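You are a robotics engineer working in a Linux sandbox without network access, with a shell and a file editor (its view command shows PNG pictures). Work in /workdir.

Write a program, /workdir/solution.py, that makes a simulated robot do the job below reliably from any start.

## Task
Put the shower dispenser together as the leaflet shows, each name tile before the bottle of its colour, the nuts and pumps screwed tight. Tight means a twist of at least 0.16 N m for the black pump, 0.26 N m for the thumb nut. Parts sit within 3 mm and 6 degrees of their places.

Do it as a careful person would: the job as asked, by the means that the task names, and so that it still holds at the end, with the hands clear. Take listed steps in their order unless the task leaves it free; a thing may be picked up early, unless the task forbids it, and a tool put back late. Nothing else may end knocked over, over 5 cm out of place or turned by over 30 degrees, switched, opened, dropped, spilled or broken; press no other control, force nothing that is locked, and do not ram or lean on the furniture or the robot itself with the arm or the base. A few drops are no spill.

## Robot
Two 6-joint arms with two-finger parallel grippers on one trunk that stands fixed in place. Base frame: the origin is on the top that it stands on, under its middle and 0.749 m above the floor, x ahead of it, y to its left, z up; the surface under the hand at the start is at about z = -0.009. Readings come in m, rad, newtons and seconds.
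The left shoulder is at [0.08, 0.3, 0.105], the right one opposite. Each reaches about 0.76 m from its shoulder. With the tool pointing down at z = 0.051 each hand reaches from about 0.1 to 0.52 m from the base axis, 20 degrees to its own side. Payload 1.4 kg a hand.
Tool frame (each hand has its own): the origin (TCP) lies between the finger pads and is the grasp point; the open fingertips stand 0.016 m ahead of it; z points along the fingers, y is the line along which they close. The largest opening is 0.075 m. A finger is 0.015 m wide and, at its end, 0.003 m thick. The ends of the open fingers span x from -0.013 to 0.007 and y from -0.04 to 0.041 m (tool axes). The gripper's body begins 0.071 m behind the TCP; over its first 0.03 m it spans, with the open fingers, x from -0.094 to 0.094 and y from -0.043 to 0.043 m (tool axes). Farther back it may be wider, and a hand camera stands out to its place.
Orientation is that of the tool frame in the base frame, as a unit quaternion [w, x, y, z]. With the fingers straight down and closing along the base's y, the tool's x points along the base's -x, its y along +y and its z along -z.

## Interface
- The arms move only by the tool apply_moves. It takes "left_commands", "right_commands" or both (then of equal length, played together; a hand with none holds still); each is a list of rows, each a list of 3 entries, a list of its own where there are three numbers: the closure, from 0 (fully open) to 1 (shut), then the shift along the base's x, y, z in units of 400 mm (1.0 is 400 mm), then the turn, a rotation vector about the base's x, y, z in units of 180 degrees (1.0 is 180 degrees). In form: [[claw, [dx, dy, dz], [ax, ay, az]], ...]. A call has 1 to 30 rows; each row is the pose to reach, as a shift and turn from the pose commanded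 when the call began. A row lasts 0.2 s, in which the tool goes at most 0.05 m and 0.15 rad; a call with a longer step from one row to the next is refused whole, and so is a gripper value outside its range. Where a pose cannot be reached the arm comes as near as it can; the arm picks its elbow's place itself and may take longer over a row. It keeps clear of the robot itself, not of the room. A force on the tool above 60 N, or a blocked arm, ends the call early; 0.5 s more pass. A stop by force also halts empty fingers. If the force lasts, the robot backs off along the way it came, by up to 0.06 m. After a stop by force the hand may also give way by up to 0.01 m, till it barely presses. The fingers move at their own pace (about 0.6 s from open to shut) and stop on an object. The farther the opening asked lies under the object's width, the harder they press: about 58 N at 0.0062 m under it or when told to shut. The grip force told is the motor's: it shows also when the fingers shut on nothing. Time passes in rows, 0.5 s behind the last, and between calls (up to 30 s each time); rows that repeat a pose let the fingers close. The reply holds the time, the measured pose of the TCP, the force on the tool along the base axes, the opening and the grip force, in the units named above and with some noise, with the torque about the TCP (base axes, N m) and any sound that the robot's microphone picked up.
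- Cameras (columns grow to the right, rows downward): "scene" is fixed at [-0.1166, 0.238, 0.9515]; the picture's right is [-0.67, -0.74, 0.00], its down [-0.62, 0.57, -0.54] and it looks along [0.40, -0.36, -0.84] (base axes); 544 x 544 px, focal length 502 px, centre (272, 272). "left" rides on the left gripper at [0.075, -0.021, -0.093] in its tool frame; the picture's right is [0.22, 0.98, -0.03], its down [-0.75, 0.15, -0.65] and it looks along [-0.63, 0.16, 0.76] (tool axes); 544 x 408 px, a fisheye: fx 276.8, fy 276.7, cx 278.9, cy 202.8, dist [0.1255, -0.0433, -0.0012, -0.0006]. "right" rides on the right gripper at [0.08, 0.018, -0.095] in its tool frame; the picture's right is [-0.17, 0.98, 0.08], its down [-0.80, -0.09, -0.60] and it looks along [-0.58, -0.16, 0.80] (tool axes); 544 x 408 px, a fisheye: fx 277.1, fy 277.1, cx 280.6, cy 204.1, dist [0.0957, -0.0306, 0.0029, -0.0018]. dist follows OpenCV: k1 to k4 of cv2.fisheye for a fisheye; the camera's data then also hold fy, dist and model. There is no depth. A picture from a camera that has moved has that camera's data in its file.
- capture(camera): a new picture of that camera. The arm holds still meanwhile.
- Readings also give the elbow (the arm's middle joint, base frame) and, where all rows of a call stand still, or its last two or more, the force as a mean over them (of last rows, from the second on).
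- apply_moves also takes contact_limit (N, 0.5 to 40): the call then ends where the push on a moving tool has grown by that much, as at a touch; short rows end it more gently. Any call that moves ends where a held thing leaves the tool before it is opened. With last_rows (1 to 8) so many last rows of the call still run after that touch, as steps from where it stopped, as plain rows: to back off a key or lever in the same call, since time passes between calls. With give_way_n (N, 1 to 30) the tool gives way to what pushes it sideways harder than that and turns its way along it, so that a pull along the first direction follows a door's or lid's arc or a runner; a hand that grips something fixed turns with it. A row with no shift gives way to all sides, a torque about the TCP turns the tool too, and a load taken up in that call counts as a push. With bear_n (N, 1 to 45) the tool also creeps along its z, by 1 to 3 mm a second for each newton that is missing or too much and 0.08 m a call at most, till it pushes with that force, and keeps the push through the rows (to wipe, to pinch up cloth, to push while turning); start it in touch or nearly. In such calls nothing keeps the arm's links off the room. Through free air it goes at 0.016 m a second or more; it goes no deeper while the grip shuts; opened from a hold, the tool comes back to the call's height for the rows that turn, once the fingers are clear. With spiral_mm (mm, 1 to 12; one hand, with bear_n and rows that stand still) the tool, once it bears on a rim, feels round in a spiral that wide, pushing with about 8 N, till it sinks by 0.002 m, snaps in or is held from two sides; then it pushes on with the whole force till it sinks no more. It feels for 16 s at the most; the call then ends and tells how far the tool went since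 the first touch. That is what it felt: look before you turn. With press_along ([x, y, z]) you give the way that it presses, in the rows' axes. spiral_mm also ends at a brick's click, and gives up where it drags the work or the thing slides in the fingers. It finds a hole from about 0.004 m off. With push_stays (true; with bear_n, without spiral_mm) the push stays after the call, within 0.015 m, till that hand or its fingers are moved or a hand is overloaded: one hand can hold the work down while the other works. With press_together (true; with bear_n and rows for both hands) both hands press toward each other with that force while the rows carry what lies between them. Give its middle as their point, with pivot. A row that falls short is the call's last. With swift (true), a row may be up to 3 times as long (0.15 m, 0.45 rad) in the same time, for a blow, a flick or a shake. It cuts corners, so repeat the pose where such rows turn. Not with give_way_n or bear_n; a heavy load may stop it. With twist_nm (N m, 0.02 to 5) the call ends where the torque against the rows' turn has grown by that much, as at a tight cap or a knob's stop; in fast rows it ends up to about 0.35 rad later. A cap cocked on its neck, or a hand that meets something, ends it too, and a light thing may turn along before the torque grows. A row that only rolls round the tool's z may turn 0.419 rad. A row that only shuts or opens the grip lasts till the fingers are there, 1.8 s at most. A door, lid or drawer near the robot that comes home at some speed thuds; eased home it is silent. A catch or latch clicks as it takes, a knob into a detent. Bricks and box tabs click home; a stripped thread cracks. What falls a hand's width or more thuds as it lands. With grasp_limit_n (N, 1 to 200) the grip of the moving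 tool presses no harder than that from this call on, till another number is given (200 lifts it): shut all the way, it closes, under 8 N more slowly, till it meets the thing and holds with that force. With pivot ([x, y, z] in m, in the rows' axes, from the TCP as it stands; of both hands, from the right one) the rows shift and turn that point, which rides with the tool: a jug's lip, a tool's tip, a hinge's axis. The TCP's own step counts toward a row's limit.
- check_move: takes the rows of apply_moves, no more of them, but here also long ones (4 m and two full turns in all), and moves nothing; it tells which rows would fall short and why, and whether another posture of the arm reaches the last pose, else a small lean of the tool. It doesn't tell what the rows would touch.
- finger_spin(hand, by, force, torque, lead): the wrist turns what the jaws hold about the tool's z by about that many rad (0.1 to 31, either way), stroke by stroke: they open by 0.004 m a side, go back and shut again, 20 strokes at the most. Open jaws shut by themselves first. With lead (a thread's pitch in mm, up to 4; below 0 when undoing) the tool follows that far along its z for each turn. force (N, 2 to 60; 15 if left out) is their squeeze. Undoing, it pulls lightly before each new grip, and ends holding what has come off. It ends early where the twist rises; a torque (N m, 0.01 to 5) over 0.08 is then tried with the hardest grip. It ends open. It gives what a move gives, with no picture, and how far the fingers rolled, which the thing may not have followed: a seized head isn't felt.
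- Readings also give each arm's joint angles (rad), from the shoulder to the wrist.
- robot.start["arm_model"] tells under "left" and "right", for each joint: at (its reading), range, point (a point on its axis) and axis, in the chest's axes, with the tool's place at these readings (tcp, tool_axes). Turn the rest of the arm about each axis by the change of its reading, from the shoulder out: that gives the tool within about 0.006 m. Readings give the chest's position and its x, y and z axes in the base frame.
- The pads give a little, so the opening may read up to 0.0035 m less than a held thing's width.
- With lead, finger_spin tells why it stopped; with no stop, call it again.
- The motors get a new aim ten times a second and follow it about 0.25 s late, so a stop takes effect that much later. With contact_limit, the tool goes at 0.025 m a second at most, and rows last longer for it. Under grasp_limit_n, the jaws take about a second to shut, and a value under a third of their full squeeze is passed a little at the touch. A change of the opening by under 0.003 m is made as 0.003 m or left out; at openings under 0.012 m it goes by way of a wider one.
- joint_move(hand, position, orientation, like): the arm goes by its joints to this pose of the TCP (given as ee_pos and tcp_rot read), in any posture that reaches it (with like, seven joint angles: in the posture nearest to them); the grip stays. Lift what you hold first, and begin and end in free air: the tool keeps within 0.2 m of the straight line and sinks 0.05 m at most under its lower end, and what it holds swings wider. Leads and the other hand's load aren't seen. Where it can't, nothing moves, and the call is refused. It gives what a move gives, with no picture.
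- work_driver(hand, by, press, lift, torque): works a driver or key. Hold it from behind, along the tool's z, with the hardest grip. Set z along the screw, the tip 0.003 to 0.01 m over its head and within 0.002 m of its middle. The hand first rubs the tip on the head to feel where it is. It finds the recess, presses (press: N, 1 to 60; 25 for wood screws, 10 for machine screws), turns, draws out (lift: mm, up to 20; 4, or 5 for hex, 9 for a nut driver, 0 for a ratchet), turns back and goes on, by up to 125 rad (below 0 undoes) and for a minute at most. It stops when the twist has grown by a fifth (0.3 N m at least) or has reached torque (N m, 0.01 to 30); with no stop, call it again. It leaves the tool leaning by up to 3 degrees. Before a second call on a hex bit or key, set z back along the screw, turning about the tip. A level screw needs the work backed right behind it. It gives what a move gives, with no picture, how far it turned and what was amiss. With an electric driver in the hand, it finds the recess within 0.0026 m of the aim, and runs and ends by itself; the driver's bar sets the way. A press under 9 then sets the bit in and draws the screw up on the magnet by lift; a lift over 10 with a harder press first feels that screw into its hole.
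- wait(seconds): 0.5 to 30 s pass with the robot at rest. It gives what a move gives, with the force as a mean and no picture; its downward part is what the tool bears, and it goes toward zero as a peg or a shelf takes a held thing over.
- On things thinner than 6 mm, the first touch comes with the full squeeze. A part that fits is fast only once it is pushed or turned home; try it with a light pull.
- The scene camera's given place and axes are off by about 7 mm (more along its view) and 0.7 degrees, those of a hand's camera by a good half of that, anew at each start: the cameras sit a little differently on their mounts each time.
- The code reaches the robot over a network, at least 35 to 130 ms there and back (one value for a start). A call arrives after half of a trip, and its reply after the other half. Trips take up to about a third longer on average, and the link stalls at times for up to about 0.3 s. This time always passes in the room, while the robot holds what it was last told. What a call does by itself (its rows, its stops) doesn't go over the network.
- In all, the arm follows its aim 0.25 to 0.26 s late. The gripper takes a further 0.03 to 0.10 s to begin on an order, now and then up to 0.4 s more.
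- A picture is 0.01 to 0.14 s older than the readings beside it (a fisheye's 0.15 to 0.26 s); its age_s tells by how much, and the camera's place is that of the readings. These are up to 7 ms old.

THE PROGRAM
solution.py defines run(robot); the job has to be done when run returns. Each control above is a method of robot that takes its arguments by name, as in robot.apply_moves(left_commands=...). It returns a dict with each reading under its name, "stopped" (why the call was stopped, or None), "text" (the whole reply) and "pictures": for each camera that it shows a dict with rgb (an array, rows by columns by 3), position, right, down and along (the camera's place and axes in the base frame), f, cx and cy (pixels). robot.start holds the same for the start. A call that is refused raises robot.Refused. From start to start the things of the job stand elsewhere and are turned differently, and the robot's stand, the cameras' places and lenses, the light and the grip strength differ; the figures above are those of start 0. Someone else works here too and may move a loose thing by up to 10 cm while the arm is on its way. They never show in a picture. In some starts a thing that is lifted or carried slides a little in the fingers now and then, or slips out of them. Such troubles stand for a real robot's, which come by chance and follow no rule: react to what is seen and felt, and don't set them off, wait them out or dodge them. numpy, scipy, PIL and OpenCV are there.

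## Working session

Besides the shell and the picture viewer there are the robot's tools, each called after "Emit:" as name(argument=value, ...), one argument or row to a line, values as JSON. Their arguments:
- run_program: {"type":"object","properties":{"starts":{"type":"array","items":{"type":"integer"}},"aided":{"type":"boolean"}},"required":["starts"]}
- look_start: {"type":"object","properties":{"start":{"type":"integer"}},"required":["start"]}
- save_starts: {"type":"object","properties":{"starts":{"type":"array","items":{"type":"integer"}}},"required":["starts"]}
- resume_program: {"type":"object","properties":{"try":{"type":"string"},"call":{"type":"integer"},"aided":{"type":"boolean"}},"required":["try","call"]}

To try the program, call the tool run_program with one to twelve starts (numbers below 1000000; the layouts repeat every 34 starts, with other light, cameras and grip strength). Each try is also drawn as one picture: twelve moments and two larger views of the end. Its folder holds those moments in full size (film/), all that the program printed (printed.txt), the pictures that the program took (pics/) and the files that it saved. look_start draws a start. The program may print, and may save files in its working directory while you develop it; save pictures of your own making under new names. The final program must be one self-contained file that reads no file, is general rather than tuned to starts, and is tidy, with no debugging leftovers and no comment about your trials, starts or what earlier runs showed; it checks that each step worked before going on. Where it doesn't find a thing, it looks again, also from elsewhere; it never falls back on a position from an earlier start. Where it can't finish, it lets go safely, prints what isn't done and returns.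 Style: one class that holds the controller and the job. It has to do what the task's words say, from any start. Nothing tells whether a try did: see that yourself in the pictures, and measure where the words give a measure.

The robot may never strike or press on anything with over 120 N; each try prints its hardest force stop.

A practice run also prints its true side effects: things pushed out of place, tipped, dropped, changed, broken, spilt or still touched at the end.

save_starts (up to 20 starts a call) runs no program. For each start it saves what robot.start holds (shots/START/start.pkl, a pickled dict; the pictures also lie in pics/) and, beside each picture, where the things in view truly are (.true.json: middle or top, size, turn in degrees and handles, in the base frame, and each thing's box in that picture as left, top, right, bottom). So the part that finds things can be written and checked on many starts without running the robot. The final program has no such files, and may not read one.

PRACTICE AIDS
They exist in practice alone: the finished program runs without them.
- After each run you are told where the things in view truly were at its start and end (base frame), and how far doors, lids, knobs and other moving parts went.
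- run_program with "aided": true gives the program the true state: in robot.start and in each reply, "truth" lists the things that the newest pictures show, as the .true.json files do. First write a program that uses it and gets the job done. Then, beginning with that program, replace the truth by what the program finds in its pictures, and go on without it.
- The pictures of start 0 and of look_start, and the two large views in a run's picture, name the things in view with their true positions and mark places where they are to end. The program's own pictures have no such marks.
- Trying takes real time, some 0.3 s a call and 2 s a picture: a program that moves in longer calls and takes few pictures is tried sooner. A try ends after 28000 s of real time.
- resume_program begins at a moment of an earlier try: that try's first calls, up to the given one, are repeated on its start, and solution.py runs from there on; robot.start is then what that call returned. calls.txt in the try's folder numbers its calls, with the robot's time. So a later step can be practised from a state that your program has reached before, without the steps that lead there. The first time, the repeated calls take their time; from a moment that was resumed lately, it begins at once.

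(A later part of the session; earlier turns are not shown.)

View /workdir/v/a.jpg

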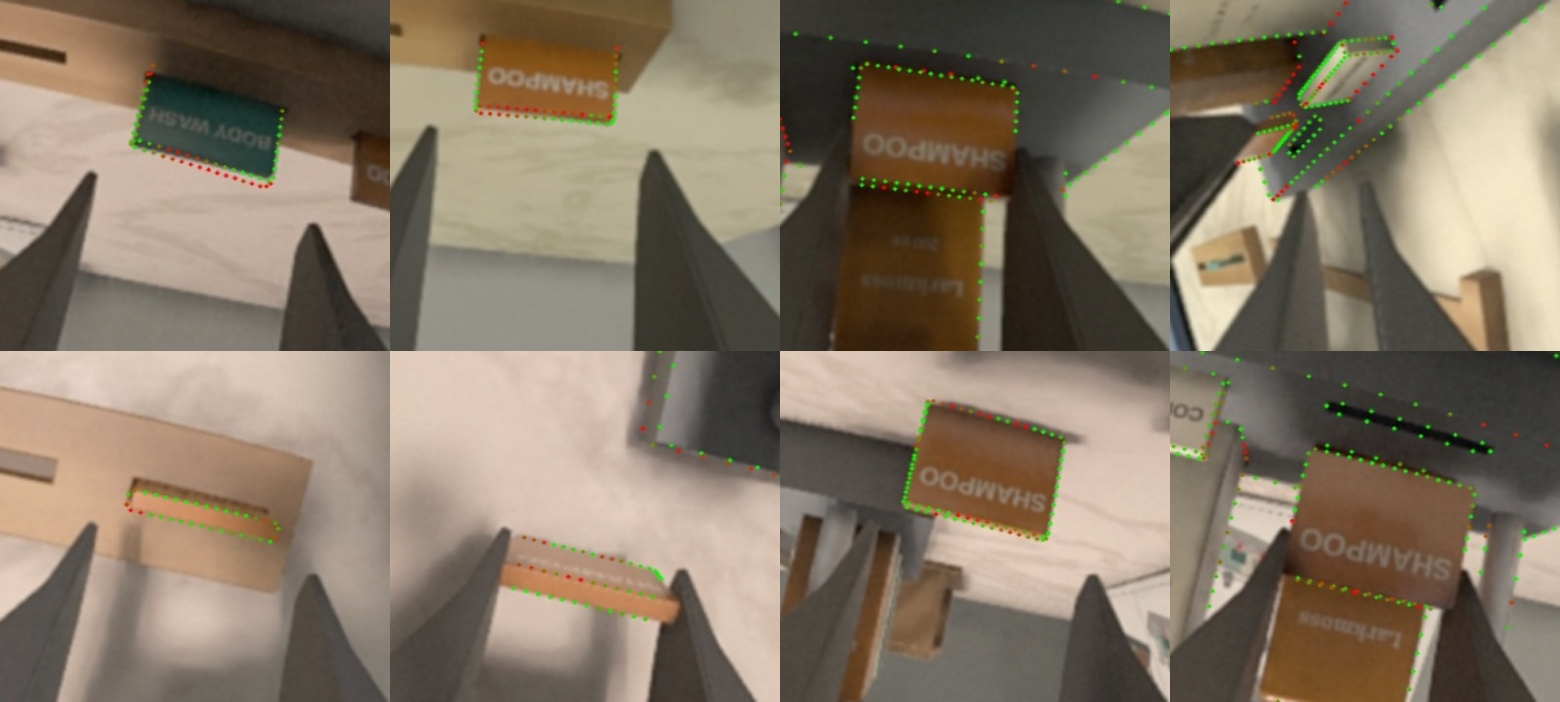

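```bash
cd /workdir && wc -l src/*.py && cat src/00_geometry.py src/10_arm.py src/20_shapes.py src/25_parts.py
```

```text
  116 src/00_geometry.py
  135 src/10_arm.py
  120 src/20_shapes.py
  102 src/25_parts.py
  150 src/30_vision.py
  133 src/35_calibration.py
  161 src/40_finding.py
   63 src/45_grips.py
  116 src/50_motion.py
   85 src/55_paths.py
  238 src/60_seeing.py
   85 src/65_planning.py
  228 src/70_handling.py
   86 src/80_job.py
 1818 total
"""Assemble the shower dispenser with two soft arms and their hand cameras.

The arms first look over the table and calibrate their joints and cameras on its
pattern. Parts are found and followed by fitting their outlines to the pictures.
Each part is then taken, carried and fitted in the order of the leaflet: bottles,
locking bar, thumb nuts, pumps, name tiles.

Poses are 4 x 4 matrices in the base frame, with z counted from the table's top;
units are m, rad, N and s.
"""
import contextlib
import functools
import itertools
import math
from types import SimpleNamespace as Record

import cv2
import numpy as np
from scipy.sparse.csgraph import dijkstra
from scipy.spatial.transform import Rotation

X, Y, Z = np.eye(3)
DEG = np.pi / 180


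# ---------------------------------------------------------------- geometry

def length(v):
    return np.sqrt(np.sum(np.square(v), axis=-1))


def unit(v):
    return v / (length(v)[..., None] + 1e-12)


def dot(a, b):
    return np.sum(a * b, axis=-1)


def shift(x=0.0, y=0.0, z=0.0):
    """Translation; the arguments may be arrays."""
    offset = np.stack(np.broadcast_arrays(x, y, z), -1)
    pose = np.tile(np.eye(4), offset.shape[:-1] + (1, 1))
    pose[..., :3, 3] = offset
    return pose


def turn(axis, angle):
    """Rotation about the axis "x", "y" or "z"; the angle may be an array."""
    i, j = {"x": (1, 2), "y": (2, 0), "z": (0, 1)}[axis]
    pose = np.tile(np.eye(4), np.shape(angle) + (1, 1))
    pose[..., i, i] = pose[..., j, j] = np.cos(angle)
    pose[..., j, i] = np.sin(angle)
    pose[..., i, j] = -np.sin(angle)
    return pose


def invert(pose):
    return np.linalg.inv(pose)


def apply(pose, points):
    """Points (n x 3) carried by one pose or by a stack of poses."""
    return points @ pose[..., :3, :3].swapaxes(-1, -2) + pose[..., None, :3, 3]


def nudge(pose, step):
    """The pose shifted by step[:3] and turned about its origin by step[3:]."""
    result = pose.copy()
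    result[:3, 3] += step[:3]
    result[:3, :3] = Rotation.from_rotvec(step[3:]).as_matrix() @ pose[:3, :3]
    return result


def gap(start, end):
    """The step for nudge that leads from one pose to another."""
    spin = Rotation.from_matrix(end[:3, :3] @ start[:3, :3].T).as_rotvec()
    return np.r_[end[:3, 3] - start[:3, 3], spin]


def between(start, end, step):
    """Poses on the straight way from start (left out) to end, step (m) or 5 * step (rad) apart at most."""
    whole = gap(start, end)
    count = int(max(length(whole[:3]), length(whole[3:]) / 5) / step) + 1
    return np.array([nudge(start, whole * (n + 1) / count) for n in range(count)])


def yaw_of(pose):
    return np.arctan2(pose[1, 0], pose[0, 0])


def upright(pose):
    return shift(*pose[:3, 3]) @ turn("z", yaw_of(pose))


def grid(*axes):
    """Every combination of the given values, one flat array for each axis."""
    return [a.ravel() for a in np.meshgrid(*axes, indexing="ij")]


def shortest_way(roads, is_open):
    """The nodes on the shortest way from node 0 to node 1 by open roads, given their lengths; None if none is found."""
    is_open = functools.cache(lambda a, b, test=is_open: test([a, b]))
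    for _ in range(150):
        onward = dijkstra(roads, indices=1, return_predecessors=True)[1]
        way = [0, onward[0]]
        while way[-1] > 1:
            way.append(onward[way[-1]])
        if way[-1] != 1:
            break
        blocked = [(a, b) for a, b in zip(way, way[1:]) if not is_open(a, b)]
        if not blocked:
            return way
        for a, b in blocked:
            roads[a, b] = roads[b, a] = 0
    return None
# ---------------------------------------------------------------- the arms
# Joint angles q: swing, shoulder, elbow, wrist pitch, wrist yaw, roll.
# side is 1 for the left arm and -1 for the right one.

UPPER_ARM, FOREARM, WRIST, ELBOW_BEND = 0.264, 0.2522, 0.074, 0.2402
TCP_FROM_WRIST = np.array([0.044, 0.0, 0.1663])
JOINT_LOW = np.array([-2.58, -1.53, 0.3, -1.535, -1.5, -2.055])
JOINT_HIGH = np.array([2.58, 2.05, 3.05, 1.535, 1.5, 2.055])
# The widest opening of the fingers, and by how much they open wider than what they take.
FULL_OPENING, SPARE = 0.075, 0.012
# How far a joint's command must lead it, backward and forward, to overcome its friction; what share of its load
# adds to that friction; and by what share of the lead the joint jerks when it comes free.
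DEAD_BAND = np.array([(0.8, 0.85, 0.85, 1.35, 0.95, 0.95), (0.65, 0.4, 0.45, 1.3, 0.95, 0.95)]) * DEG
LOAD_FRICTION = np.array([[0.175], [0.125]])
JERK = np.array([0.08, 0.14, 0.12, 0.07, 0.06, 0.05])
STIFFNESS = np.array([80, 80, 80, 40, 10, 10])
JOINT_SETS = np.array(list(itertools.product((0, 1), repeat=6))[1:])
# Expected value and spread of what is calibrated: six joint offsets, four flexes under weight and
# three plays; the camera's shift and turn on its mount; the shift and turn of the arm's base.
JOINT_TRIMS, CAMERA_TRIMS, BASE_TRIMS = np.s_[:13], np.s_[13:19], np.s_[19:]
TRIM_MEAN = np.r_[np.zeros(6), np.array([0.035, 0.03, 0.19, 0.18, 0.09, 0.05, 0.18]) * DEG,
                  np.zeros(6), 0, 0, 0.005, 0, -DEG, 0]
TRIM_SPREAD = np.r_[np.array([0.4, 0.5, 1, 1.7, 1.5, 2.5, 0.015, 0.02, 0.05, 0.07, 0.04, 0.06, 0.1]) * DEG,
                    0.005, 0.003, 0.005, np.full(3, 0.25 * DEG), 0.01, 0.004, 0.006, np.array([0.2, 0.4, 0.1]) * DEG]


def linkage(base, q):
    """A point on each joint's axis, these axes, and the tool's pose."""
    swing, shoulder, elbow, pitch, yaw, roll = np.moveaxis(np.asarray(q, float), -1, 0)
    plane = base @ turn("z", swing)
    out, across, up, origin = np.moveaxis(plane[..., :3, :], -1, 0)
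    points = [origin, origin + 0.02 * out]
    for size, angle in ((UPPER_ARM, shoulder), (FOREARM, shoulder + elbow - ELBOW_BEND),
                        (WRIST, shoulder + elbow + pitch)):
        points.append(points[-1] + size * (np.sin(angle)[..., None] * out + np.cos(angle)[..., None] * up))
    wrist = plane @ turn("y", shoulder + elbow + pitch)
    tool = wrist @ turn("x", yaw) @ turn("z", roll)
    tool[..., :3, 3] = points[-1] + tool[..., :3, :3] @ TCP_FROM_WRIST
    axes = [up, across, across, across, wrist[..., :3, 0], tool[..., :3, 2]]
    return np.stack(points + points[-1:], -2), np.stack(axes, -2), tool


def tool_pose(base, q):
    return linkage(base, q)[2]


def joint_angles(base, tool):
    """Inverse kinematics, elbow up; NaN where the pose is too far away."""
    tool = invert(base) @ tool
    wrist = tool[..., :3, 3] - tool[..., :3, :3] @ TCP_FROM_WRIST
    swing = np.arctan2(wrist[..., 1], wrist[..., 0])
    local = turn("z", -swing) @ tool
    slope = np.arctan2(local[..., 0, 2], local[..., 2, 2]) % (2 * np.pi)
    out = length(wrist[..., :2]) - 0.02 - WRIST * np.sin(slope)
    up = wrist[..., 2] - WRIST * np.cos(slope)
    cosine = (out ** 2 + up ** 2 - UPPER_ARM ** 2 - FOREARM ** 2) / (2 * UPPER_ARM * FOREARM)
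    bend = np.arccos(np.where(np.abs(cosine) <= 1, cosine, np.nan))
    shoulder = np.arctan2(out, up) - np.arctan2(FOREARM * np.sin(bend), UPPER_ARM + FOREARM * cosine)
    return np.stack([swing, shoulder, bend + ELBOW_BEND, slope - shoulder - bend - ELBOW_BEND,
                     -np.arcsin(np.clip(local[..., 1, 2], -1, 1)),
                     np.arctan2(local[..., 1, 0], local[..., 1, 1])], -1)


def jacobian(base, q, point):
    """Shift (rows 0-2) and turn (rows 3-5) of a point of the hand for each joint."""
    points, axes, _ = linkage(base, q)
    return np.r_[np.cross(axes, point - points).T, axes.T]


def load_on(q):
    """The torque that the arm's weight puts on each joint."""
    points, axes, tool = linkage(shift(), q)
    masses = np.array([1.47, 0.98, 0.47, 0.4, 0.7])
    centres = np.array([points[1:3].mean(0), points[2:4].mean(0), points[4], points[4] + 0.036 * tool[:3, 2],
                        points[4] + tool[:3, :3] @ [0.005, 0, 0.07]])
    return 9.81 * masses @ np.tril(dot(np.cross(axes, Z), centres[:, None] - points), 1)


def error_terms(q, heading):
    """Matrix from the joint trims to the true joint angles less the readings."""
    load = load_on(q)
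    play = np.diag([-heading, 0, 0, np.tanh(load[3] / 0.1), np.tanh(load[4] / 0.1), 0])
    return np.c_[np.eye(6), np.diag(load)[:, 1:5], play[:, [0, 3, 4]]]


def lead_for(arm, q, ways):
    """What to add to the command of joints that are to move in these ways (from -1 to 1), for rows of angles."""
    bands = DEAD_BAND + arm.drag + [LOAD_FRICTION * np.abs(load_on(row)) / STIFFNESS for row in q]
    return ways * np.where(ways > 0, bands[:, 1], bands[:, 0])


def finger_balls(opening):
    """Balls (x, y, z, radius) that fill the two fingers, in the tool frame."""
    rows = ((0.014, 0.002, (-0.008, -0.002, 0.004)), (0.007, 0.0025, (-0.013, -0.005, 0.003)),
            (-0.002, 0.0035, (-0.02, -0.009, 0.002)), (-0.012, 0.0045, (-0.028, -0.014, 0.001)),
            (-0.024, 0.007, (-0.037, -0.019, -0.001)), (-0.038, 0.01, (-0.048, -0.026, -0.003)),
            (-0.056, 0.014, (-0.07, -0.05, -0.028, -0.006)), (-0.068, 0.009, (-0.092,)))
    return np.array([(x, sign * (opening / 2 + radius), z, radius)
                     for sign in (1, -1) for z, radius, places in rows for x in places])


def hand_balls(side, opening):
    """Balls that fill the fingers, the gripper's body and its camera."""
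    plate = [(x, y, -0.084, 0.014) for x in (-0.083, -0.058, -0.033, -0.008) for y in (-0.03, 0, 0.03)]
    motor = [(-0.044, 0, z, 0.033) for z in (-0.11, -0.14, -0.175)]
    stalk = [(x, -0.2 * x * side, -0.122, 0.012) for x in (0, 0.025, 0.05)]
    return np.r_[finger_balls(opening), plate, motor, stalk, [(0.087, -0.017 * side, -0.108, 0.024)]]


def carry(poses, balls):
    """The balls, once for each pose."""
    return np.dstack([apply(poses, balls[:, :3]), np.tile(balls[:, 3], (len(poses), 1))])


def link_balls(points, axes):
    """Balls that fill the arm from the shoulder to the wrist, in the base frame."""
    shoulder, elbow, knuckle, wrist = (points[..., i, :] for i in range(1, 5))
    crown = elbow + 0.06 * unit(np.cross(knuckle - elbow, axes[..., 1, :]))
    centres = ([shoulder + k * (elbow - shoulder) for k in (0, 0.27, 0.52, 0.76, 1)]
               + [crown + k * (knuckle - crown) for k in (0.15, 0.36, 0.57, 0.78, 1)]
               + [wrist + 0.07 * unit(np.cross(wrist - knuckle, axes[..., 1, :]))])
    centres = np.stack(centres, -2)
    radii = np.array([0.045, 0.042, 0.042, 0.042, 0.055, 0.055, 0.04, 0.04, 0.04, 0.045, 0.042])
    return np.concatenate([centres, np.broadcast_to(radii[:, None], centres.shape[:-1] + (1,))], -1)


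def subdivide(path, step):
    """The joint path, less its start, in steps of at most step (m) and 3 * step (rad) of the tool."""
    steps = []
    for start, end in zip(path, path[1:]):
        poses = tool_pose(shift(), np.linspace(start, end, 9))
        change = np.diff(poses, axis=0)
        fastest = max(length(change[:, :3, 3]).max(), length(length(change[:, :3, :3])).max() / 18 ** 0.5)
        steps.extend(np.linspace(start, end, int(8.2 * fastest / step) + 2)[1:])
    return np.array(steps)
# ---------------------------------------------------------------- shapes
# A piece is a pair (solids, edges).
# A solid is a row: centre, half sizes, and 0 for a box, 2 for a cylinder along z or 3 for a ball.
# An edge sample is a row: point, tangent (anticlockwise round its face), normal of
# its face, normal of the face beyond, rounding radius, and the colour weights by
# which the inside stands out from the outside (zero if that isn't known).

ANY, DARK, LIGHT, YELLOW = (0, 0, 0), (-0.58, -0.58, -0.58), (0.58, 0.58, 0.58), (0.7, 0.35, -1.05)


def edge_rows(points, tangent, face, beyond, rounding, contrast):
    columns = [np.broadcast_to(c, points.shape) for c in (points, tangent, face, beyond)]
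    return np.c_[np.hstack(columns), np.full(len(points), rounding), np.broadcast_to(contrast, points.shape)]


def line(start, end, face, beyond, step, rounding=0.0, contrast=ANY):
    start, end = np.asarray(start, float), np.asarray(end, float)
    count = max(1, round(length(end - start) / step))
    points = start + (np.arange(count)[:, None] + 0.5) / count * (end - start)
    return edge_rows(points, unit(end - start), face, beyond, rounding, contrast)


def rim(centre, radius, facing=1, contrast=DARK, flat=True, count=16):
    """A circle that faces up or down: a hole in a face (flat) or a cylinder's end."""
    radial = turn("z", np.arange(count) * 2 * np.pi / count)[:, :3, 0]
    points, face, tangent = centre + radius * radial, facing * Z, np.cross(facing * Z, radial)
    edges = edge_rows(points, tangent, face, face if flat else radial, 0, contrast)
    if not flat:
        edges = np.r_[edges, edge_rows(points, -tangent, radial, face, 0, contrast)]
    return np.zeros((0, 7)), edges


def recess(centre, size_x, size_y, step, contrast=DARK):
    """The rim of a rectangular recess in a face that looks up."""
    corners = centre + np.array([(1, 1, 0), (-1, 1, 0), (-1, -1, 0), (1, -1, 0)]) * [size_x / 2, size_y / 2, 0]
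    return np.zeros((0, 7)), np.vstack([line(corners[i - 1], corners[i], Z, Z, step, 0, contrast) for i in range(4)])


def box(centre, size, step, rounding=0.0, contrast=ANY):
    half = np.array(size) / 2
    edges = []
    for face, beyond in itertools.permutations([X, Y, Z, -X, -Y, -Z], 2):
        along = np.cross(face, beyond) * (half - rounding)
        if along.any():
            middle = centre + (face + beyond) * (half - rounding)
            edges.append(line(middle - along, middle + along, face, beyond, step, rounding, contrast))
    return np.array([[*centre, *half, 0]]), np.vstack(edges)


def cylinder(x, y, bottom, top, radius, step, contrast=ANY, ends=(1, -1), count=16):
    low, high = np.array([x, y, bottom]), np.array([x, y, top])
    edges = [line(a, b, 0 * Z, 0 * Z, step, radius, contrast) for a, b in ((low, high), (high, low))]
    edges += [rim(high if end > 0 else low, radius, end, contrast, False, count)[1] for end in ends]
    return np.array([[*(low + high) / 2, radius, radius, (top - bottom) / 2, 2]]), np.vstack(edges)


def cluster(balls):
    return np.c_[balls[:, [0, 1, 2, 3, 3, 3]], np.full(len(balls), 3)], np.zeros((0, 16))


def make_shape(pieces, scale=1.0):
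    solids, edges = (np.vstack(rows) for rows in zip(*pieces))
    solids[:, :6] *= scale
    edges[:, [0, 1, 2, 12]] *= scale
    low, high = (solids[:, :3] - solids[:, 3:6]).min(0), (solids[:, :3] + solids[:, 3:6]).max(0)
    return Record(solids=solids, edges=edges, low=low, high=high, centre=(low + high) / 2,
                  radius=length(high - low) / 2)


def moved(shape, offset):
    """The shape as a piece of a larger one."""
    return shape.solids + np.r_[offset, np.zeros(4)], shape.edges + np.r_[offset, np.zeros(13)]


def centre_of(thing):
    return thing.pose[:3, :3] @ thing.shape.centre + thing.pose[:3, 3]


def corners_of(thing):
    """The eight corners of each of the thing's solids."""
    signs = np.array(grid(*[(-1, 1)] * 3)).T
    return apply(thing.pose, thing.shape.solids[:, None, :3] + signs * thing.shape.solids[:, None, 3:6])


def distance_to(solids, points):
    """Signed distance of points from the solids."""
    nearest = np.full(len(points), np.inf)
    for solid in solids:
        outside, curved = np.abs(points - solid[:3]) - solid[3:6], int(solid[6])
        if curved:
            outside = np.c_[length(points[:, :curved] - solid[:curved]) - solid[3], outside[:, curved:]]
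        nearest = np.minimum(nearest, length(np.maximum(outside, 0)) + np.minimum(outside.max(1), 0))
    return nearest


def clearance(balls, thing):
    """For each row of balls (x, y, z, radius), its distance from the thing, if that is under 0.04."""
    shape, distance = thing.shape, np.full(balls.shape[:2], 0.04)
    local = (balls[..., :3] - thing.pose[:3, 3]) @ thing.pose[:3, :3]
    outside = np.abs(local - shape.centre) - (shape.high - shape.centre)
    near = np.maximum(np.maximum(outside[..., 0], outside[..., 1]), outside[..., 2]) < balls[..., 3] + 0.04
    if near.any():
        distance[near] = distance_to(shape.solids, local[near]) - balls[near, 3]
    return distance.min(1)


def hidden_by(shape, pose, eye, points, margin):
    """Which points the shape, grown by the margin, hides from the eye."""
    origin = (eye - pose[:3, 3]) @ pose[:3, :3] - shape.solids[:, :3]
    ray = ((points - eye) @ pose[:3, :3] + 1e-9)[:, None]
    half = np.maximum(shape.solids[:, 3:6] + margin, 1e-4)
    middle, spread = -origin / ray, np.abs(half / ray)
    enter, leave = (middle - spread).max(-1), (middle + spread).min(-1)
    square = dot(ray[..., :2], ray[..., :2])
    middle = -dot(ray[..., :2], origin[:, :2]) / square
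    spread = middle ** 2 - (dot(origin[:, :2], origin[:, :2]) - half[:, 0] ** 2) / square
    spread = np.where(shape.solids[:, 6] > 0, np.sqrt(np.maximum(spread, 0)), np.inf)
    enter, leave = np.maximum(enter, middle - spread), np.minimum(leave, middle + spread)
    reached = np.minimum(leave, enter + 5 * max(margin, 0) / length(ray))
    return ((enter < leave) & (leave > 0) & (reached < 1)).any(1)
# ---------------------------------------------------------------- the dispenser
# Nominal sizes; one common scale is measured on the stand. The stand's x runs from
# left to right, its y from the name tiles to the bottles. A part's origin is the
# middle of its underside (for a pump, of its collar's).

PITCH, ROW_Y, SLOT_Y, POST_X = 0.0751, 0.016, -0.0402, 0.1302
FLOOR_Z, PLATE_Z, POST_Z, STUD_Z = 0.008, 0.028, 0.114, 0.13
BODY_Z, NECK_Z, BAR_Z, NUT_Z, COLLAR_Z, TUBE_Z, TILE_Z = 0.1044, 0.132, 0.006, 0.015, 0.0185, -0.085, 0.034
TABLE_SIZE, LEAFLET_SIZE, LEAFLET_SLOPE = (1.3, 0.85), (0.42, 0.3), 60 * DEG
PLACES = (-PITCH, 0, PITCH)
# The range of turns in which a thing's front faces the robot.
FACING = (-165 * DEG, -15 * DEG)
# Where step 2 shows the three bottles, in parts of the leaflet's half width and of its height.
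LEAFLET_BOTTLES = np.array([(-0.32, 0.685, 0), (-0.228, 0.675, 0), (-0.135, 0.665, 0)])
# For each kind of thing: how many there are, and what share of its outline must be seen.
STOCK = {"stand": (1, 0.55), "pump holder": (1, 0.2), "tile holder": (1, 0.35), "bar": (1, 0.56),
         "bottle": (3, 0.42), "tile": (3, 0.35), "pump": (3, 0.38), "nut": (2, 0.33)}

# Where the parts come to rest in the stand, in the order of the leaflet.
SEATS = {"bottle": [(x, ROW_Y, FLOOR_Z) for x in PLACES], "bar": [(0, ROW_Y, POST_Z)],
         "nut": [(x, ROW_Y, 0.1266) for x in (-POST_X, POST_X)], "pump": [(x, ROW_Y, 0.13) for x in (0, -PITCH, PITCH)],
         "tile": [(x, SLOT_Y, 0.016) for x in PLACES]}
THREADS = {"nut": Record(turns=6.9, travel=0.0066, torque=0.26), "pump": Record(turns=1.7, travel=0.005, torque=0.16)}


def pieces_of(kind):
    if kind == "stand":
        pieces = [box((0, 0, PLATE_Z / 2), (0.3, 0.11, PLATE_Z), 0.009)]
        for x in PLACES:
            pieces += [recess((x, ROW_Y, PLATE_Z), 0.0497, 0.0497, 0.0085),
                       recess((x, SLOT_Y, PLATE_Z), 0.0475, 0.0074, 0.008)]
        for x in (-POST_X, POST_X):
            pieces += [cylinder(x, ROW_Y, PLATE_Z, POST_Z, 0.007, 0.01, ends=()),
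                       cylinder(x, ROW_Y, POST_Z, STUD_Z, 0.003, 0.005, ends=())]
        return pieces
    if kind == "bottle":
        return [box((0, 0, BODY_Z / 2), (0.0477, 0.0477, BODY_Z), 0.0062, 0.0035),
                cylinder(0, 0, BODY_Z, NECK_Z, 0.011, 0.003, ends=()), rim(NECK_Z * Z, 0.0077, count=36)]
    if kind == "bar":
        return ([box((0, 0, BAR_Z / 2), (0.2895, 0.0377, BAR_Z), 0.009)]
                + [rim((x, 0, BAR_Z), 0.013, contrast=ANY) for x in PLACES]
                + [rim((x, 0, BAR_Z), 0.004, count=8) for x in (-POST_X, POST_X)])
    if kind == "nut":
        return [cylinder(0, 0, 0.004, NUT_Z, 0.013, 0.004, YELLOW, count=32), rim(NUT_Z * Z, 0.0032, count=10),
                cylinder(0, 0, 0, 0.004, 0.008, 0.004, YELLOW, (-1,))]
    if kind == "pump":
        return [cylinder(0, 0, 0, COLLAR_Z, 0.0154, 0.004, DARK), cylinder(0, 0, 0.034, 0.045, 0.0103, 0.004, DARK),
                cylinder(0, 0, COLLAR_Z, 0.034, 0.0045, 0.014, ends=()),
                cylinder(0, 0, TUBE_Z, 0, 0.0022, 0.005, ANY, (-1,), 6),
                box((0.019, 0, 0.0413), (0.022, 0.0057, 0.0057), 0.003, 0.0024, DARK)]
    if kind == "tile":
        return [box((0, 0, TILE_Z / 2), (0.046, 0.006, TILE_Z), 0.003)]
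    if kind == "tile holder":
        return [box((0, 0, 0.008), (0.22, 0.05, 0.016), 0.008, contrast=YELLOW)]
    if kind == "pump holder":
        return [box(centre, size, 0.01, contrast=YELLOW) for centre, size in (
            ((0, 0, 0.004), (0.21, 0.08, 0.008)), ((0, 0, 0.095), (0.21, 0.05, 0.01)),
            ((-0.1, 0, 0.05), (0.01, 0.05, 0.1)), ((0.1, 0, 0.05), (0.01, 0.05, 0.1)))]
    if kind == "bar rest":
        return [box((x, 0, 0.006), (0.02, 0.05, 0.012), 1) for x in (-0.09, 0.09)]
    if kind == "table":
        return [(box((0, 0, -0.02), TABLE_SIZE + (0.04,), 1)[0], recess(0 * Z, *TABLE_SIZE, 0.02, ANY)[1])]
    if kind == "walls":
        return [box(centre, (2, 2, 2), 9) for centre in ((-1.8, 0, 0), (1.75, 0, 0), (0, 1.42, 0))]
    behind = box((0, LEAFLET_SIZE[1] / 2, -0.05), LEAFLET_SIZE + (0.1,), 1)[0]
    return [(behind, recess((0, LEAFLET_SIZE[1] / 2, 0), *LEAFLET_SIZE, 0.01, LIGHT)[1])]


def rests_of(kind, scale):
    """The ways in which a thing may lie on the table, the usual one first."""
    return {
        "bottle": [shift(), shift(z=0.024 * scale) @ turn("y", 90 * DEG)],
        "bar": [shift(z=0.012 * scale), shift()],
        "nut": [shift(), shift(z=0.013 * scale) @ turn("y", 90 * DEG)],
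        "pump": [shift(z=0.018 * scale) @ turn("y", -98 * DEG), shift(z=0.024 * scale) @ turn("y", -92 * DEG)],
        "tile": [shift(z=0.003 * scale) @ turn("x", 90 * DEG), shift()],
        "pump holder": [shift(), shift(z=0.105 * scale) @ turn("y", 90 * DEG)],
    }.get(kind, [shift()])


def make_thing(kind, pose, scale=1.0, pieces=None):
    """A thing in the room. Once it is fitted, seat is its pose in the stand's frame."""
    return Record(kind=kind, pose=pose, shape=make_shape(pieces or pieces_of(kind), scale), seat=None,
                  inspected=False, failures=[], turned=0.0, tight=kind not in THREADS)


def hand_of(arm):
    """The gripper, as a thing that hides others."""
    fingers = [box((x, sign * (arm.opening + thick) / 2, z), (0.012 - 2 * x, thick, size), 1) for sign in (1, -1)
               for x, z, thick, size in ((-0.006, 0.008, 0.006, 0.018), (-0.017, -0.014, 0.012, 0.028))]
    return make_thing("robot", arm.tool, pieces=fingers + [box((-0.04, 0, -0.13), (0.092, 0.08, 0.204), 1),
                                                           box((0.05, 0, -0.115), (0.12, 0.07, 0.05), 1)])


def robot_fixtures(arms):
    """The scene camera's pole and the arms' feet."""
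    ends = [cylinder(x, 0, bottom, top, radius, 1) for x, bottom, top, radius in (
        (0, 0, 0.065, 0.058), (0, 0, 0.12, 0.044), (-0.155, 0.52, 1, 0.07))]
    foot = [box((0, 0, -0.08), size, 1) for size in ((0.04, 0.22, 0.07), (0.08, 0.19, 0.07), (0.08, 0.104, 0.17))]
    return [make_thing("robot", shift(), pieces=ends),
            make_thing("robot", shift(z=0.105) @ turn("y", -0.346), pieces=[cylinder(0, 0, 0, 0.46, 0.027, 1)]),
            *(make_thing("robot", arm.base, pieces=foot) for arm in arms)]
```

```bash
cd /workdir && cat src/70_handling.py src/80_job.py
```

```text
    # ------------------------------------------------------------ handling

    def take(self, move):
        """Grip the part after a last look at it."""
        arm, part, back = move.arm, move.part, shift(z=-GRIPS[move.part.kind].back)
        self.move, part.inspected = move, False
        if np.isinf(move.cost):
            raise RuntimeError("the %s is out of reach" % part.kind)
        self.open_to(arm, move.width + SPARE)
        self.travel(arm, joint_angles(arm.base, part.pose @ move.grip @ back))
        views = [self.look(arm)]
        if part.seat is not None:
            self.set_stand(self.see_stand(views, part))
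        elif self.refit(views, part, (0.008, 0.004, 0.002)) < 0.7 * STOCK[part.kind][1]:
            raise RuntimeError("the %s is not where it was" % part.kind)
        move.origin, goal = part.pose, part.pose @ move.grip
        self.settle(arm, goal @ back, 0.002)
        self.glide(arm, goal)
        self.settle(arm, goal)
        if length(gap(arm.tool, goal)[:3]) > 0.005:
            self.glide(arm, goal @ back)
            raise RuntimeError("something keeps the fingers from the %s" % part.kind)
        slack = gap(invert(move.grip), invert(arm.tool) @ part.pose) * [1, 0, 1, 0, 1, 0]
        arm.part, arm.width, arm.grasp = part, move.width, invert(nudge(invert(move.grip), slack))
        self.open_to(arm, 0)
        self.check_grip(arm)

    def holds(self, arm):
        return -min(0.005, 0.8 * arm.width) < arm.opening - arm.width < 0.003

    def check_grip(self, arm):
        if not self.holds(arm):
            raise RuntimeError("the %s is not in the fingers as it should be" % arm.part.kind)

    def edge_away(self, arm, goal):
        """Glide toward the goal as far as the arm reaches and comes no nearer to anything than it should."""
        q = np.r_[[arm.q], joint_angles(arm.base, between(arm.tool, goal, 0.008))]
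        free = self.clearances(arm, q, self.besides(arm.part))
        fine = (self.room(arm, q) > -0.06) & (free > np.minimum(free[0], 0) - 0.004).all(1)
        if fine[1]:
            self.follow(arm, q[1:][np.logical_and.accumulate(fine[1:])])

    def let_go(self, arm):
        part, arm.part = arm.part, None
        self.open_to(arm, max(arm.width, arm.opening) + SPARE)
        self.edge_away(arm, arm.tool @ shift(z=-GRIPS[part.kind].back))

    def see_held(self, arm, views, tries):
        """Correct the held part's pose in the fingers; with more tries it is found even if it has slid."""
        self.check_grip(arm)
        part, axes, best = arm.part, arm.tool[:3, :3], Record(pose=arm.part.pose, share=-1)
        steps = np.kron(np.eye(2), axes)
        steps[:3, 3:] = np.cross(axes.T, part.pose[:3, 3] - arm.tool[:3, 3]).T
        wobble = 0.01 * (part.kind != "bottle" or len(views) > 1)
        spread = steps * [0.001, 0.0005, 0.001, wobble, 0.02, wobble]
        for n in range(tries):
            slide = spread @ (self.random.normal(0, 3.5, 6) * (self.random.random(6) < 0.4)) * (n > 0)
            fit = fit_outline(views, part.shape, nudge(best.pose, slide), spread, (0.004, 0.002, 0.001),
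                              self.besides(part))
            fit.share -= (n > 0) * 0.8 / (fit.count + 1) ** 0.5
            best = max(best, fit, key=lambda fit: fit.share)
        part.pose, arm.grasp = best.pose, invert(best.pose) @ arm.tool
        return best.share

    def put_down(self, arm, spot):
        part = arm.part
        self.travel(arm, joint_angles(arm.base, shift(z=LIFT) @ spot @ arm.grasp))
        if part.kind != "pump":
            self.see_held(arm, [self.look(arm)], 12)
        self.glide(arm, shift(z=-0.002) @ spot @ arm.grasp, 0.005)
        self.settle(arm, shift(z=-0.002) @ spot @ arm.grasp, 0.002)
        self.let_go(arm)
        part.pose = spot

    def watch(self, arm, level):
        """Bring the other hand's camera to where it sees the held part from the side, down to this level."""
        _, across, ahead, place = arm.tool[:3].T
        point = 0.3 * place + 0.7 * apply(arm.part.pose, level * Z)[0]
        _, other, q = self.viewpoint(self.other(arm), point, 0.18 - level / 2,
                                     lambda ways: -4 * np.abs(ways @ across) - ways @ ahead,
                                     [hand_of(arm), *self.besides(arm.part)])
        self.open_to(other, 0.013)
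        with contextlib.suppress(RuntimeError):
            self.travel(other, q)

    def sight(self, arm, seat, tries=1):
        """Look at the held part and the stand together, with the other hand too if that stands by."""
        mark, views = None, [self.look(eye) for eye in (arm, self.other(arm)) if not self.parked(eye)]
        if arm.part.kind == "pump":
            mark = min(self.fitted("bottle"), key=lambda bottle: abs(bottle.seat[0, 3] - seat[0, 3]))
        self.set_stand(self.see_stand(views[:1], mark))
        for view in views[1:]:
            view.pose = self.stand.pose @ invert(self.see_stand([view], mark)) @ view.pose
        self.see_held(arm, views, tries)

    def height_over(self, arm, seat):
        return (invert(self.stand.pose) @ arm.part.pose - seat)[2, 3]

    def hover(self, arm, aim, level, tolerance):
        """Hold the part where a short dip brings it to the aim, most exactly so at this level of the part.

        What the shoulder alone can make good counts little.
        """
        goal, point = self.stand.pose @ aim @ arm.grasp, apply(invert(arm.grasp), level * Z)[0]
        q = joint_angles(arm.base, goal)
        if not self.room(arm, q) > -0.04:
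            raise RuntimeError("the seat is out of reach with this grip")
        sweep = jacobian(arm.base, q, apply(goal, point)[0])[:3, 1]
        q[1] += (0.002 + 4 * tolerance) / sweep[2]
        weights = np.diag([1, 1, 0.25, 0.02, 0.02, GRIPS[arm.part.kind].lever])
        weights[:2, 2] = -sweep[:2] / sweep[2]
        self.settle(arm, tool_pose(arm.base, q), tolerance, point, weights)

    def peck(self, arm, seat, mouth, level, play):
        """Dip the part at the mouth, each time a little farther aside, until it goes in; says whether it did."""
        top, inside = mouth, max(mouth - 0.004, mouth / 2)
        for n in range(8):
            aside = 0.8 * play * n ** 0.5 * np.exp(2.4j * n)
            self.hover(arm, shift(aside.real, aside.imag, top) @ seat, level, 0.4 * play)
            self.dip(arm, max(self.height_over(arm, seat) - mouth, 0) + 0.004)
            for _ in range(2):
                before = self.height_over(arm, seat)
                self.glide(arm, shift(z=-min(mouth, 0.007) - 0.002) @ arm.tool, 0.003)
                if not inside - 0.002 < self.height_over(arm, seat) < before - 0.003:
                    break
            self.sight(arm, seat)
            if self.height_over(arm, seat) < inside:
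                return True
            top = np.clip(self.height_over(arm, seat), mouth, mouth + 0.004)
            self.dip(arm, self.height_over(arm, seat) - top - 0.004)
        return False

    def lower(self, arm, seat, height):
        """Lower the part bit by bit to this height over its seat, as long as it follows."""
        before = np.inf
        while height + 0.001 < self.height_over(arm, seat) < before - 0.002:
            before = self.height_over(arm, seat)
            self.glide(arm, self.stand.pose @ shift(z=max(before - 0.016, height)) @ seat @ arm.grasp, 0.005)

    def insert(self, arm, seat, watched):
        """Aim the part by sight and work it down into its seat; says whether it got there."""
        for n, (mouth, level, play) in enumerate(self.scale * np.array(GRIPS[arm.part.kind].mouths)):
            if n:
                self.park(self.other(arm))
                self.lower(arm, seat, mouth + 0.006)
                if self.height_over(arm, seat) > mouth + 0.015:
                    return False
            if watched:
                self.watch(arm, level)
            if not n:
                self.sight(arm, seat, 20)
                self.hover(arm, shift(z=mouth) @ seat, level, 0.0012)
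            self.sight(arm, seat)
            if not self.peck(arm, seat, mouth, level, play):
                return False
        self.lower(arm, seat, -0.002)
        return self.height_over(arm, seat) < 0.006

    def withdraw(self, arm, seat):
        """Raise the held part out of its seat."""
        depth = rise_of(arm.part, self.scale) - self.height_over(arm, seat)
        if depth > 0 and length(gap(self.stand.pose @ seat, arm.part.pose)[:2]) < 0.03:
            self.edge_away(arm, shift(z=depth + 0.002) @ arm.tool)

    def fit(self, arm, seat):
        """Carry the held part to its seat, put it in and see that it is there."""
        part, rise = arm.part, shift(z=rise_of(arm.part, self.scale))
        self.travel(arm, joint_angles(arm.base, rise @ self.stand.pose @ seat @ arm.grasp))
        for watched in (part.kind in THREADS or arm.width < 0.01, True, True):
            if self.insert(arm, seat, watched):
                self.let_go(arm)
                part.seat = upright(seat)
                return self.confirm(part)
            self.withdraw(arm, seat)
        raise RuntimeError("the %s does not go in" % part.kind)

    def confirm(self, part):
        """Check that the part sits in its seat; if it doesn't, it counts as loose again."""
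        views = []
        for _ in range(2):
            views += self.look_at(apply(part.pose, part.shape.high * Z)[0], 0.13 + part.shape.radius, 2, part)
            self.set_stand(self.see_stand(views))
            fit = fit_outline(views, part.shape, part.pose, flat(0.002, 0.03, 0.003, 0.02), (0.008, 0.004, 0.002),
                              self.besides(part))
            miss, part.pose = gap(part.pose, fit.pose), fit.pose
            if fit.share > 0.7 * STOCK[part.kind][1] and length(miss[:3]) < 0.004 and length(miss[3:5]) < 6 * DEG:
                if part.kind == "pump":
                    nozzle = yaw_of(invert(self.stand.pose) @ best_roll(views, part, self.besides(part)))
                    part.seat = shift(*part.seat[:3, 3]) @ turn("z", nozzle)
                return self.set_stand(self.stand.pose)
        part.seat = None
        raise RuntimeError("the %s does not sit in its place" % part.kind)

    def stroke(self, move):
        """Grip the seated part, turn it clockwise and let go; says whether the twist that it needs was reached."""
        arm, part, thread = move.arm, move.part, THREADS[move.part.kind]
        self.take(move)
        start, axis = arm.tool, shift(*part.pose[:3, 3])
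        angles = np.linspace(0, move.angle, int(move.angle / 0.11) + 2)
        aims = joint_angles(arm.base, axis @ turn("z", -angles) @ invert(axis) @ start)
        aims = aims[np.logical_and.accumulate(self.room(arm, aims) > -0.03)]
        if len(aims) < 2:
            raise RuntimeError("the wrist can't turn the %s from here" % part.kind)
        lead = 0.8 * lead_for(arm, aims[1:], np.tanh(np.diff(aims, axis=0) / 0.0033))
        resisted = self.send(arm, aims[1:] + lead, twist_nm=TWIST_MARGIN * thread.torque)
        turned = (0.5 - yaw_of(arm.tool @ invert(start))) % (2 * np.pi) - 0.5
        shares = np.minimum([part.turned, part.turned + turned], 2 * np.pi * thread.turns) / (2 * np.pi * thread.turns)
        part.seat = part.seat @ self.scaled(0, 0, thread.travel * (shares[0] - shares[1]))
        part.seat = part.seat @ turn("z", -turned * (part.kind == "pump"))
        part.turned += turned
        self.let_go(arm)
        self.set_stand(self.stand.pose)
        return resisted

    def screw(self, part):
        """Turn the seated part until it has run down its thread and has twice resisted with the twist asked for."""
        run_down, resisted = 2 * np.pi * THREADS[part.kind].turns, 0
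        move = self.plan_stroke(part)
        for _ in range(60):
            resisted = (resisted + 1) * self.stroke(move)
            if resisted > 1 or part.turned > run_down + 4 * np.pi * (len(part.failures) + 1):
                break
            if part.kind == "pump":
                move = self.plan_stroke(part)
        self.confirm(part)
        part.tight = resisted > 1 and (part.turned > 0.75 * run_down or len(part.failures) > 2)
        if not part.tight:
            raise RuntimeError("the %s does not come tight as it should" % part.kind)
    # ------------------------------------------------------------ the steps

    def choices(self, kind):
        """The loose parts of this kind, each with the seat that it would go to next."""
        seats = [self.scaled(*place) for place in SEATS[kind]]
        if kind in ("bottle", "tile"):
            by_colour = sorted(self.all_of(kind), key=lambda part: part.redness)
            return [(part, seats[place]) for part, place in zip(by_colour, self.order) if part.seat is None]
        empty = [seat for seat in seats if all(abs(part.seat[0, 3] - seat[0, 3]) > 0.01 for part in self.fitted(kind))]
        return [(part, seat) for part in self.loose(kind) for seat in empty[:1 if len(empty) > 2 else 2]]

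    def left_to_do(self, kind):
        return len(SEATS[kind]) - sum(part.tight for part in self.fitted(kind))

    def advance(self, kind):
        """Do the next thing for the parts of this kind."""
        for part in self.fitted(kind):
            if not part.tight:
                return self.screw(part)
        self.locate(kind)
        move = min((self.plan(part, seat) for part, seat in self.choices(kind)), key=lambda move: move.cost)
        if move.cost > 12 and kind == "nut":
            self.locate("pump")
            for pump, seat in self.choices("pump"):
                if clearance(np.r_[centre_of(move.part), 0.03][None, None], pump)[0] < 0:
                    move = self.plan(pump, seat, True)
                    break
        self.take(move)
        self.glide(move.arm, shift(z=LIFT) @ move.arm.tool)
        if move.spot is None:
            return self.fit(move.arm, move.seat)
        return self.put_down(move.arm, move.spot)

    def free_hands(self):
        """Put down what a hand still carries, or let go of what it grips."""
        for arm in self.arms:
            part = arm.part
            if not part:
                continue
            lifted = length(gap(self.move.origin, part.pose)[:3]) > 0.008
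            if part.seat is None and lifted and self.holds(arm):
                self.withdraw(arm, self.move.seat)
                spots = np.r_[[self.move.origin], self.free_spots(part, self.move.origin)]
                costs = self.access(arm, part, spots @ arm.grasp, arm.width, LIFT) + self.random.random(len(spots))
                self.put_down(arm, spots[np.argmin(np.r_[99, costs[1:]])])
            else:
                self.let_go(arm)
                if part.seat is None and lifted:
                    self.things = self.besides(part)

    def complete(self, kind):
        """Fit all parts of this kind, taking up the work anew after each mishap."""
        mishaps, upset = 0, False
        for _ in range(40):
            if not self.left_to_do(kind):
                return
            try:
                if upset:
                    self.free_hands()
                    self.relocate_stand()
                upset, self.move = False, None
                self.advance(kind)
            except (RuntimeError, self.robot.Refused) as mishap:
                print("Mishap:", mishap)
                mishaps, upset = mishaps + (1 if self.move else 4), True
                if self.move:
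                    self.move.part.failures.append((self.move.arm, self.move.arm.tool))
                if mishaps > 11:
                    break
        raise RuntimeError("giving up on the %ss" % kind)

    def run(self):
        """Do the job, leave the hands clear and say what isn't done."""
        steps = [self.take_stock] + [functools.partial(self.complete, kind) for kind in SEATS]
        for stage in (steps, [self.free_hands], *([functools.partial(self.park, arm)] for arm in self.arms)):
            try:
                for step in stage:
                    step()
            except (RuntimeError, self.robot.Refused) as reason:
                print("Stopped:", reason)
        undone = ["%d x %s" % (self.left_to_do(kind), kind) for kind in SEATS if self.left_to_do(kind)]
        print("Not done: " + ", ".join(undone) if undone else "The dispenser is assembled.")


def run(robot):
    DispenserAssembly(robot).run()
```

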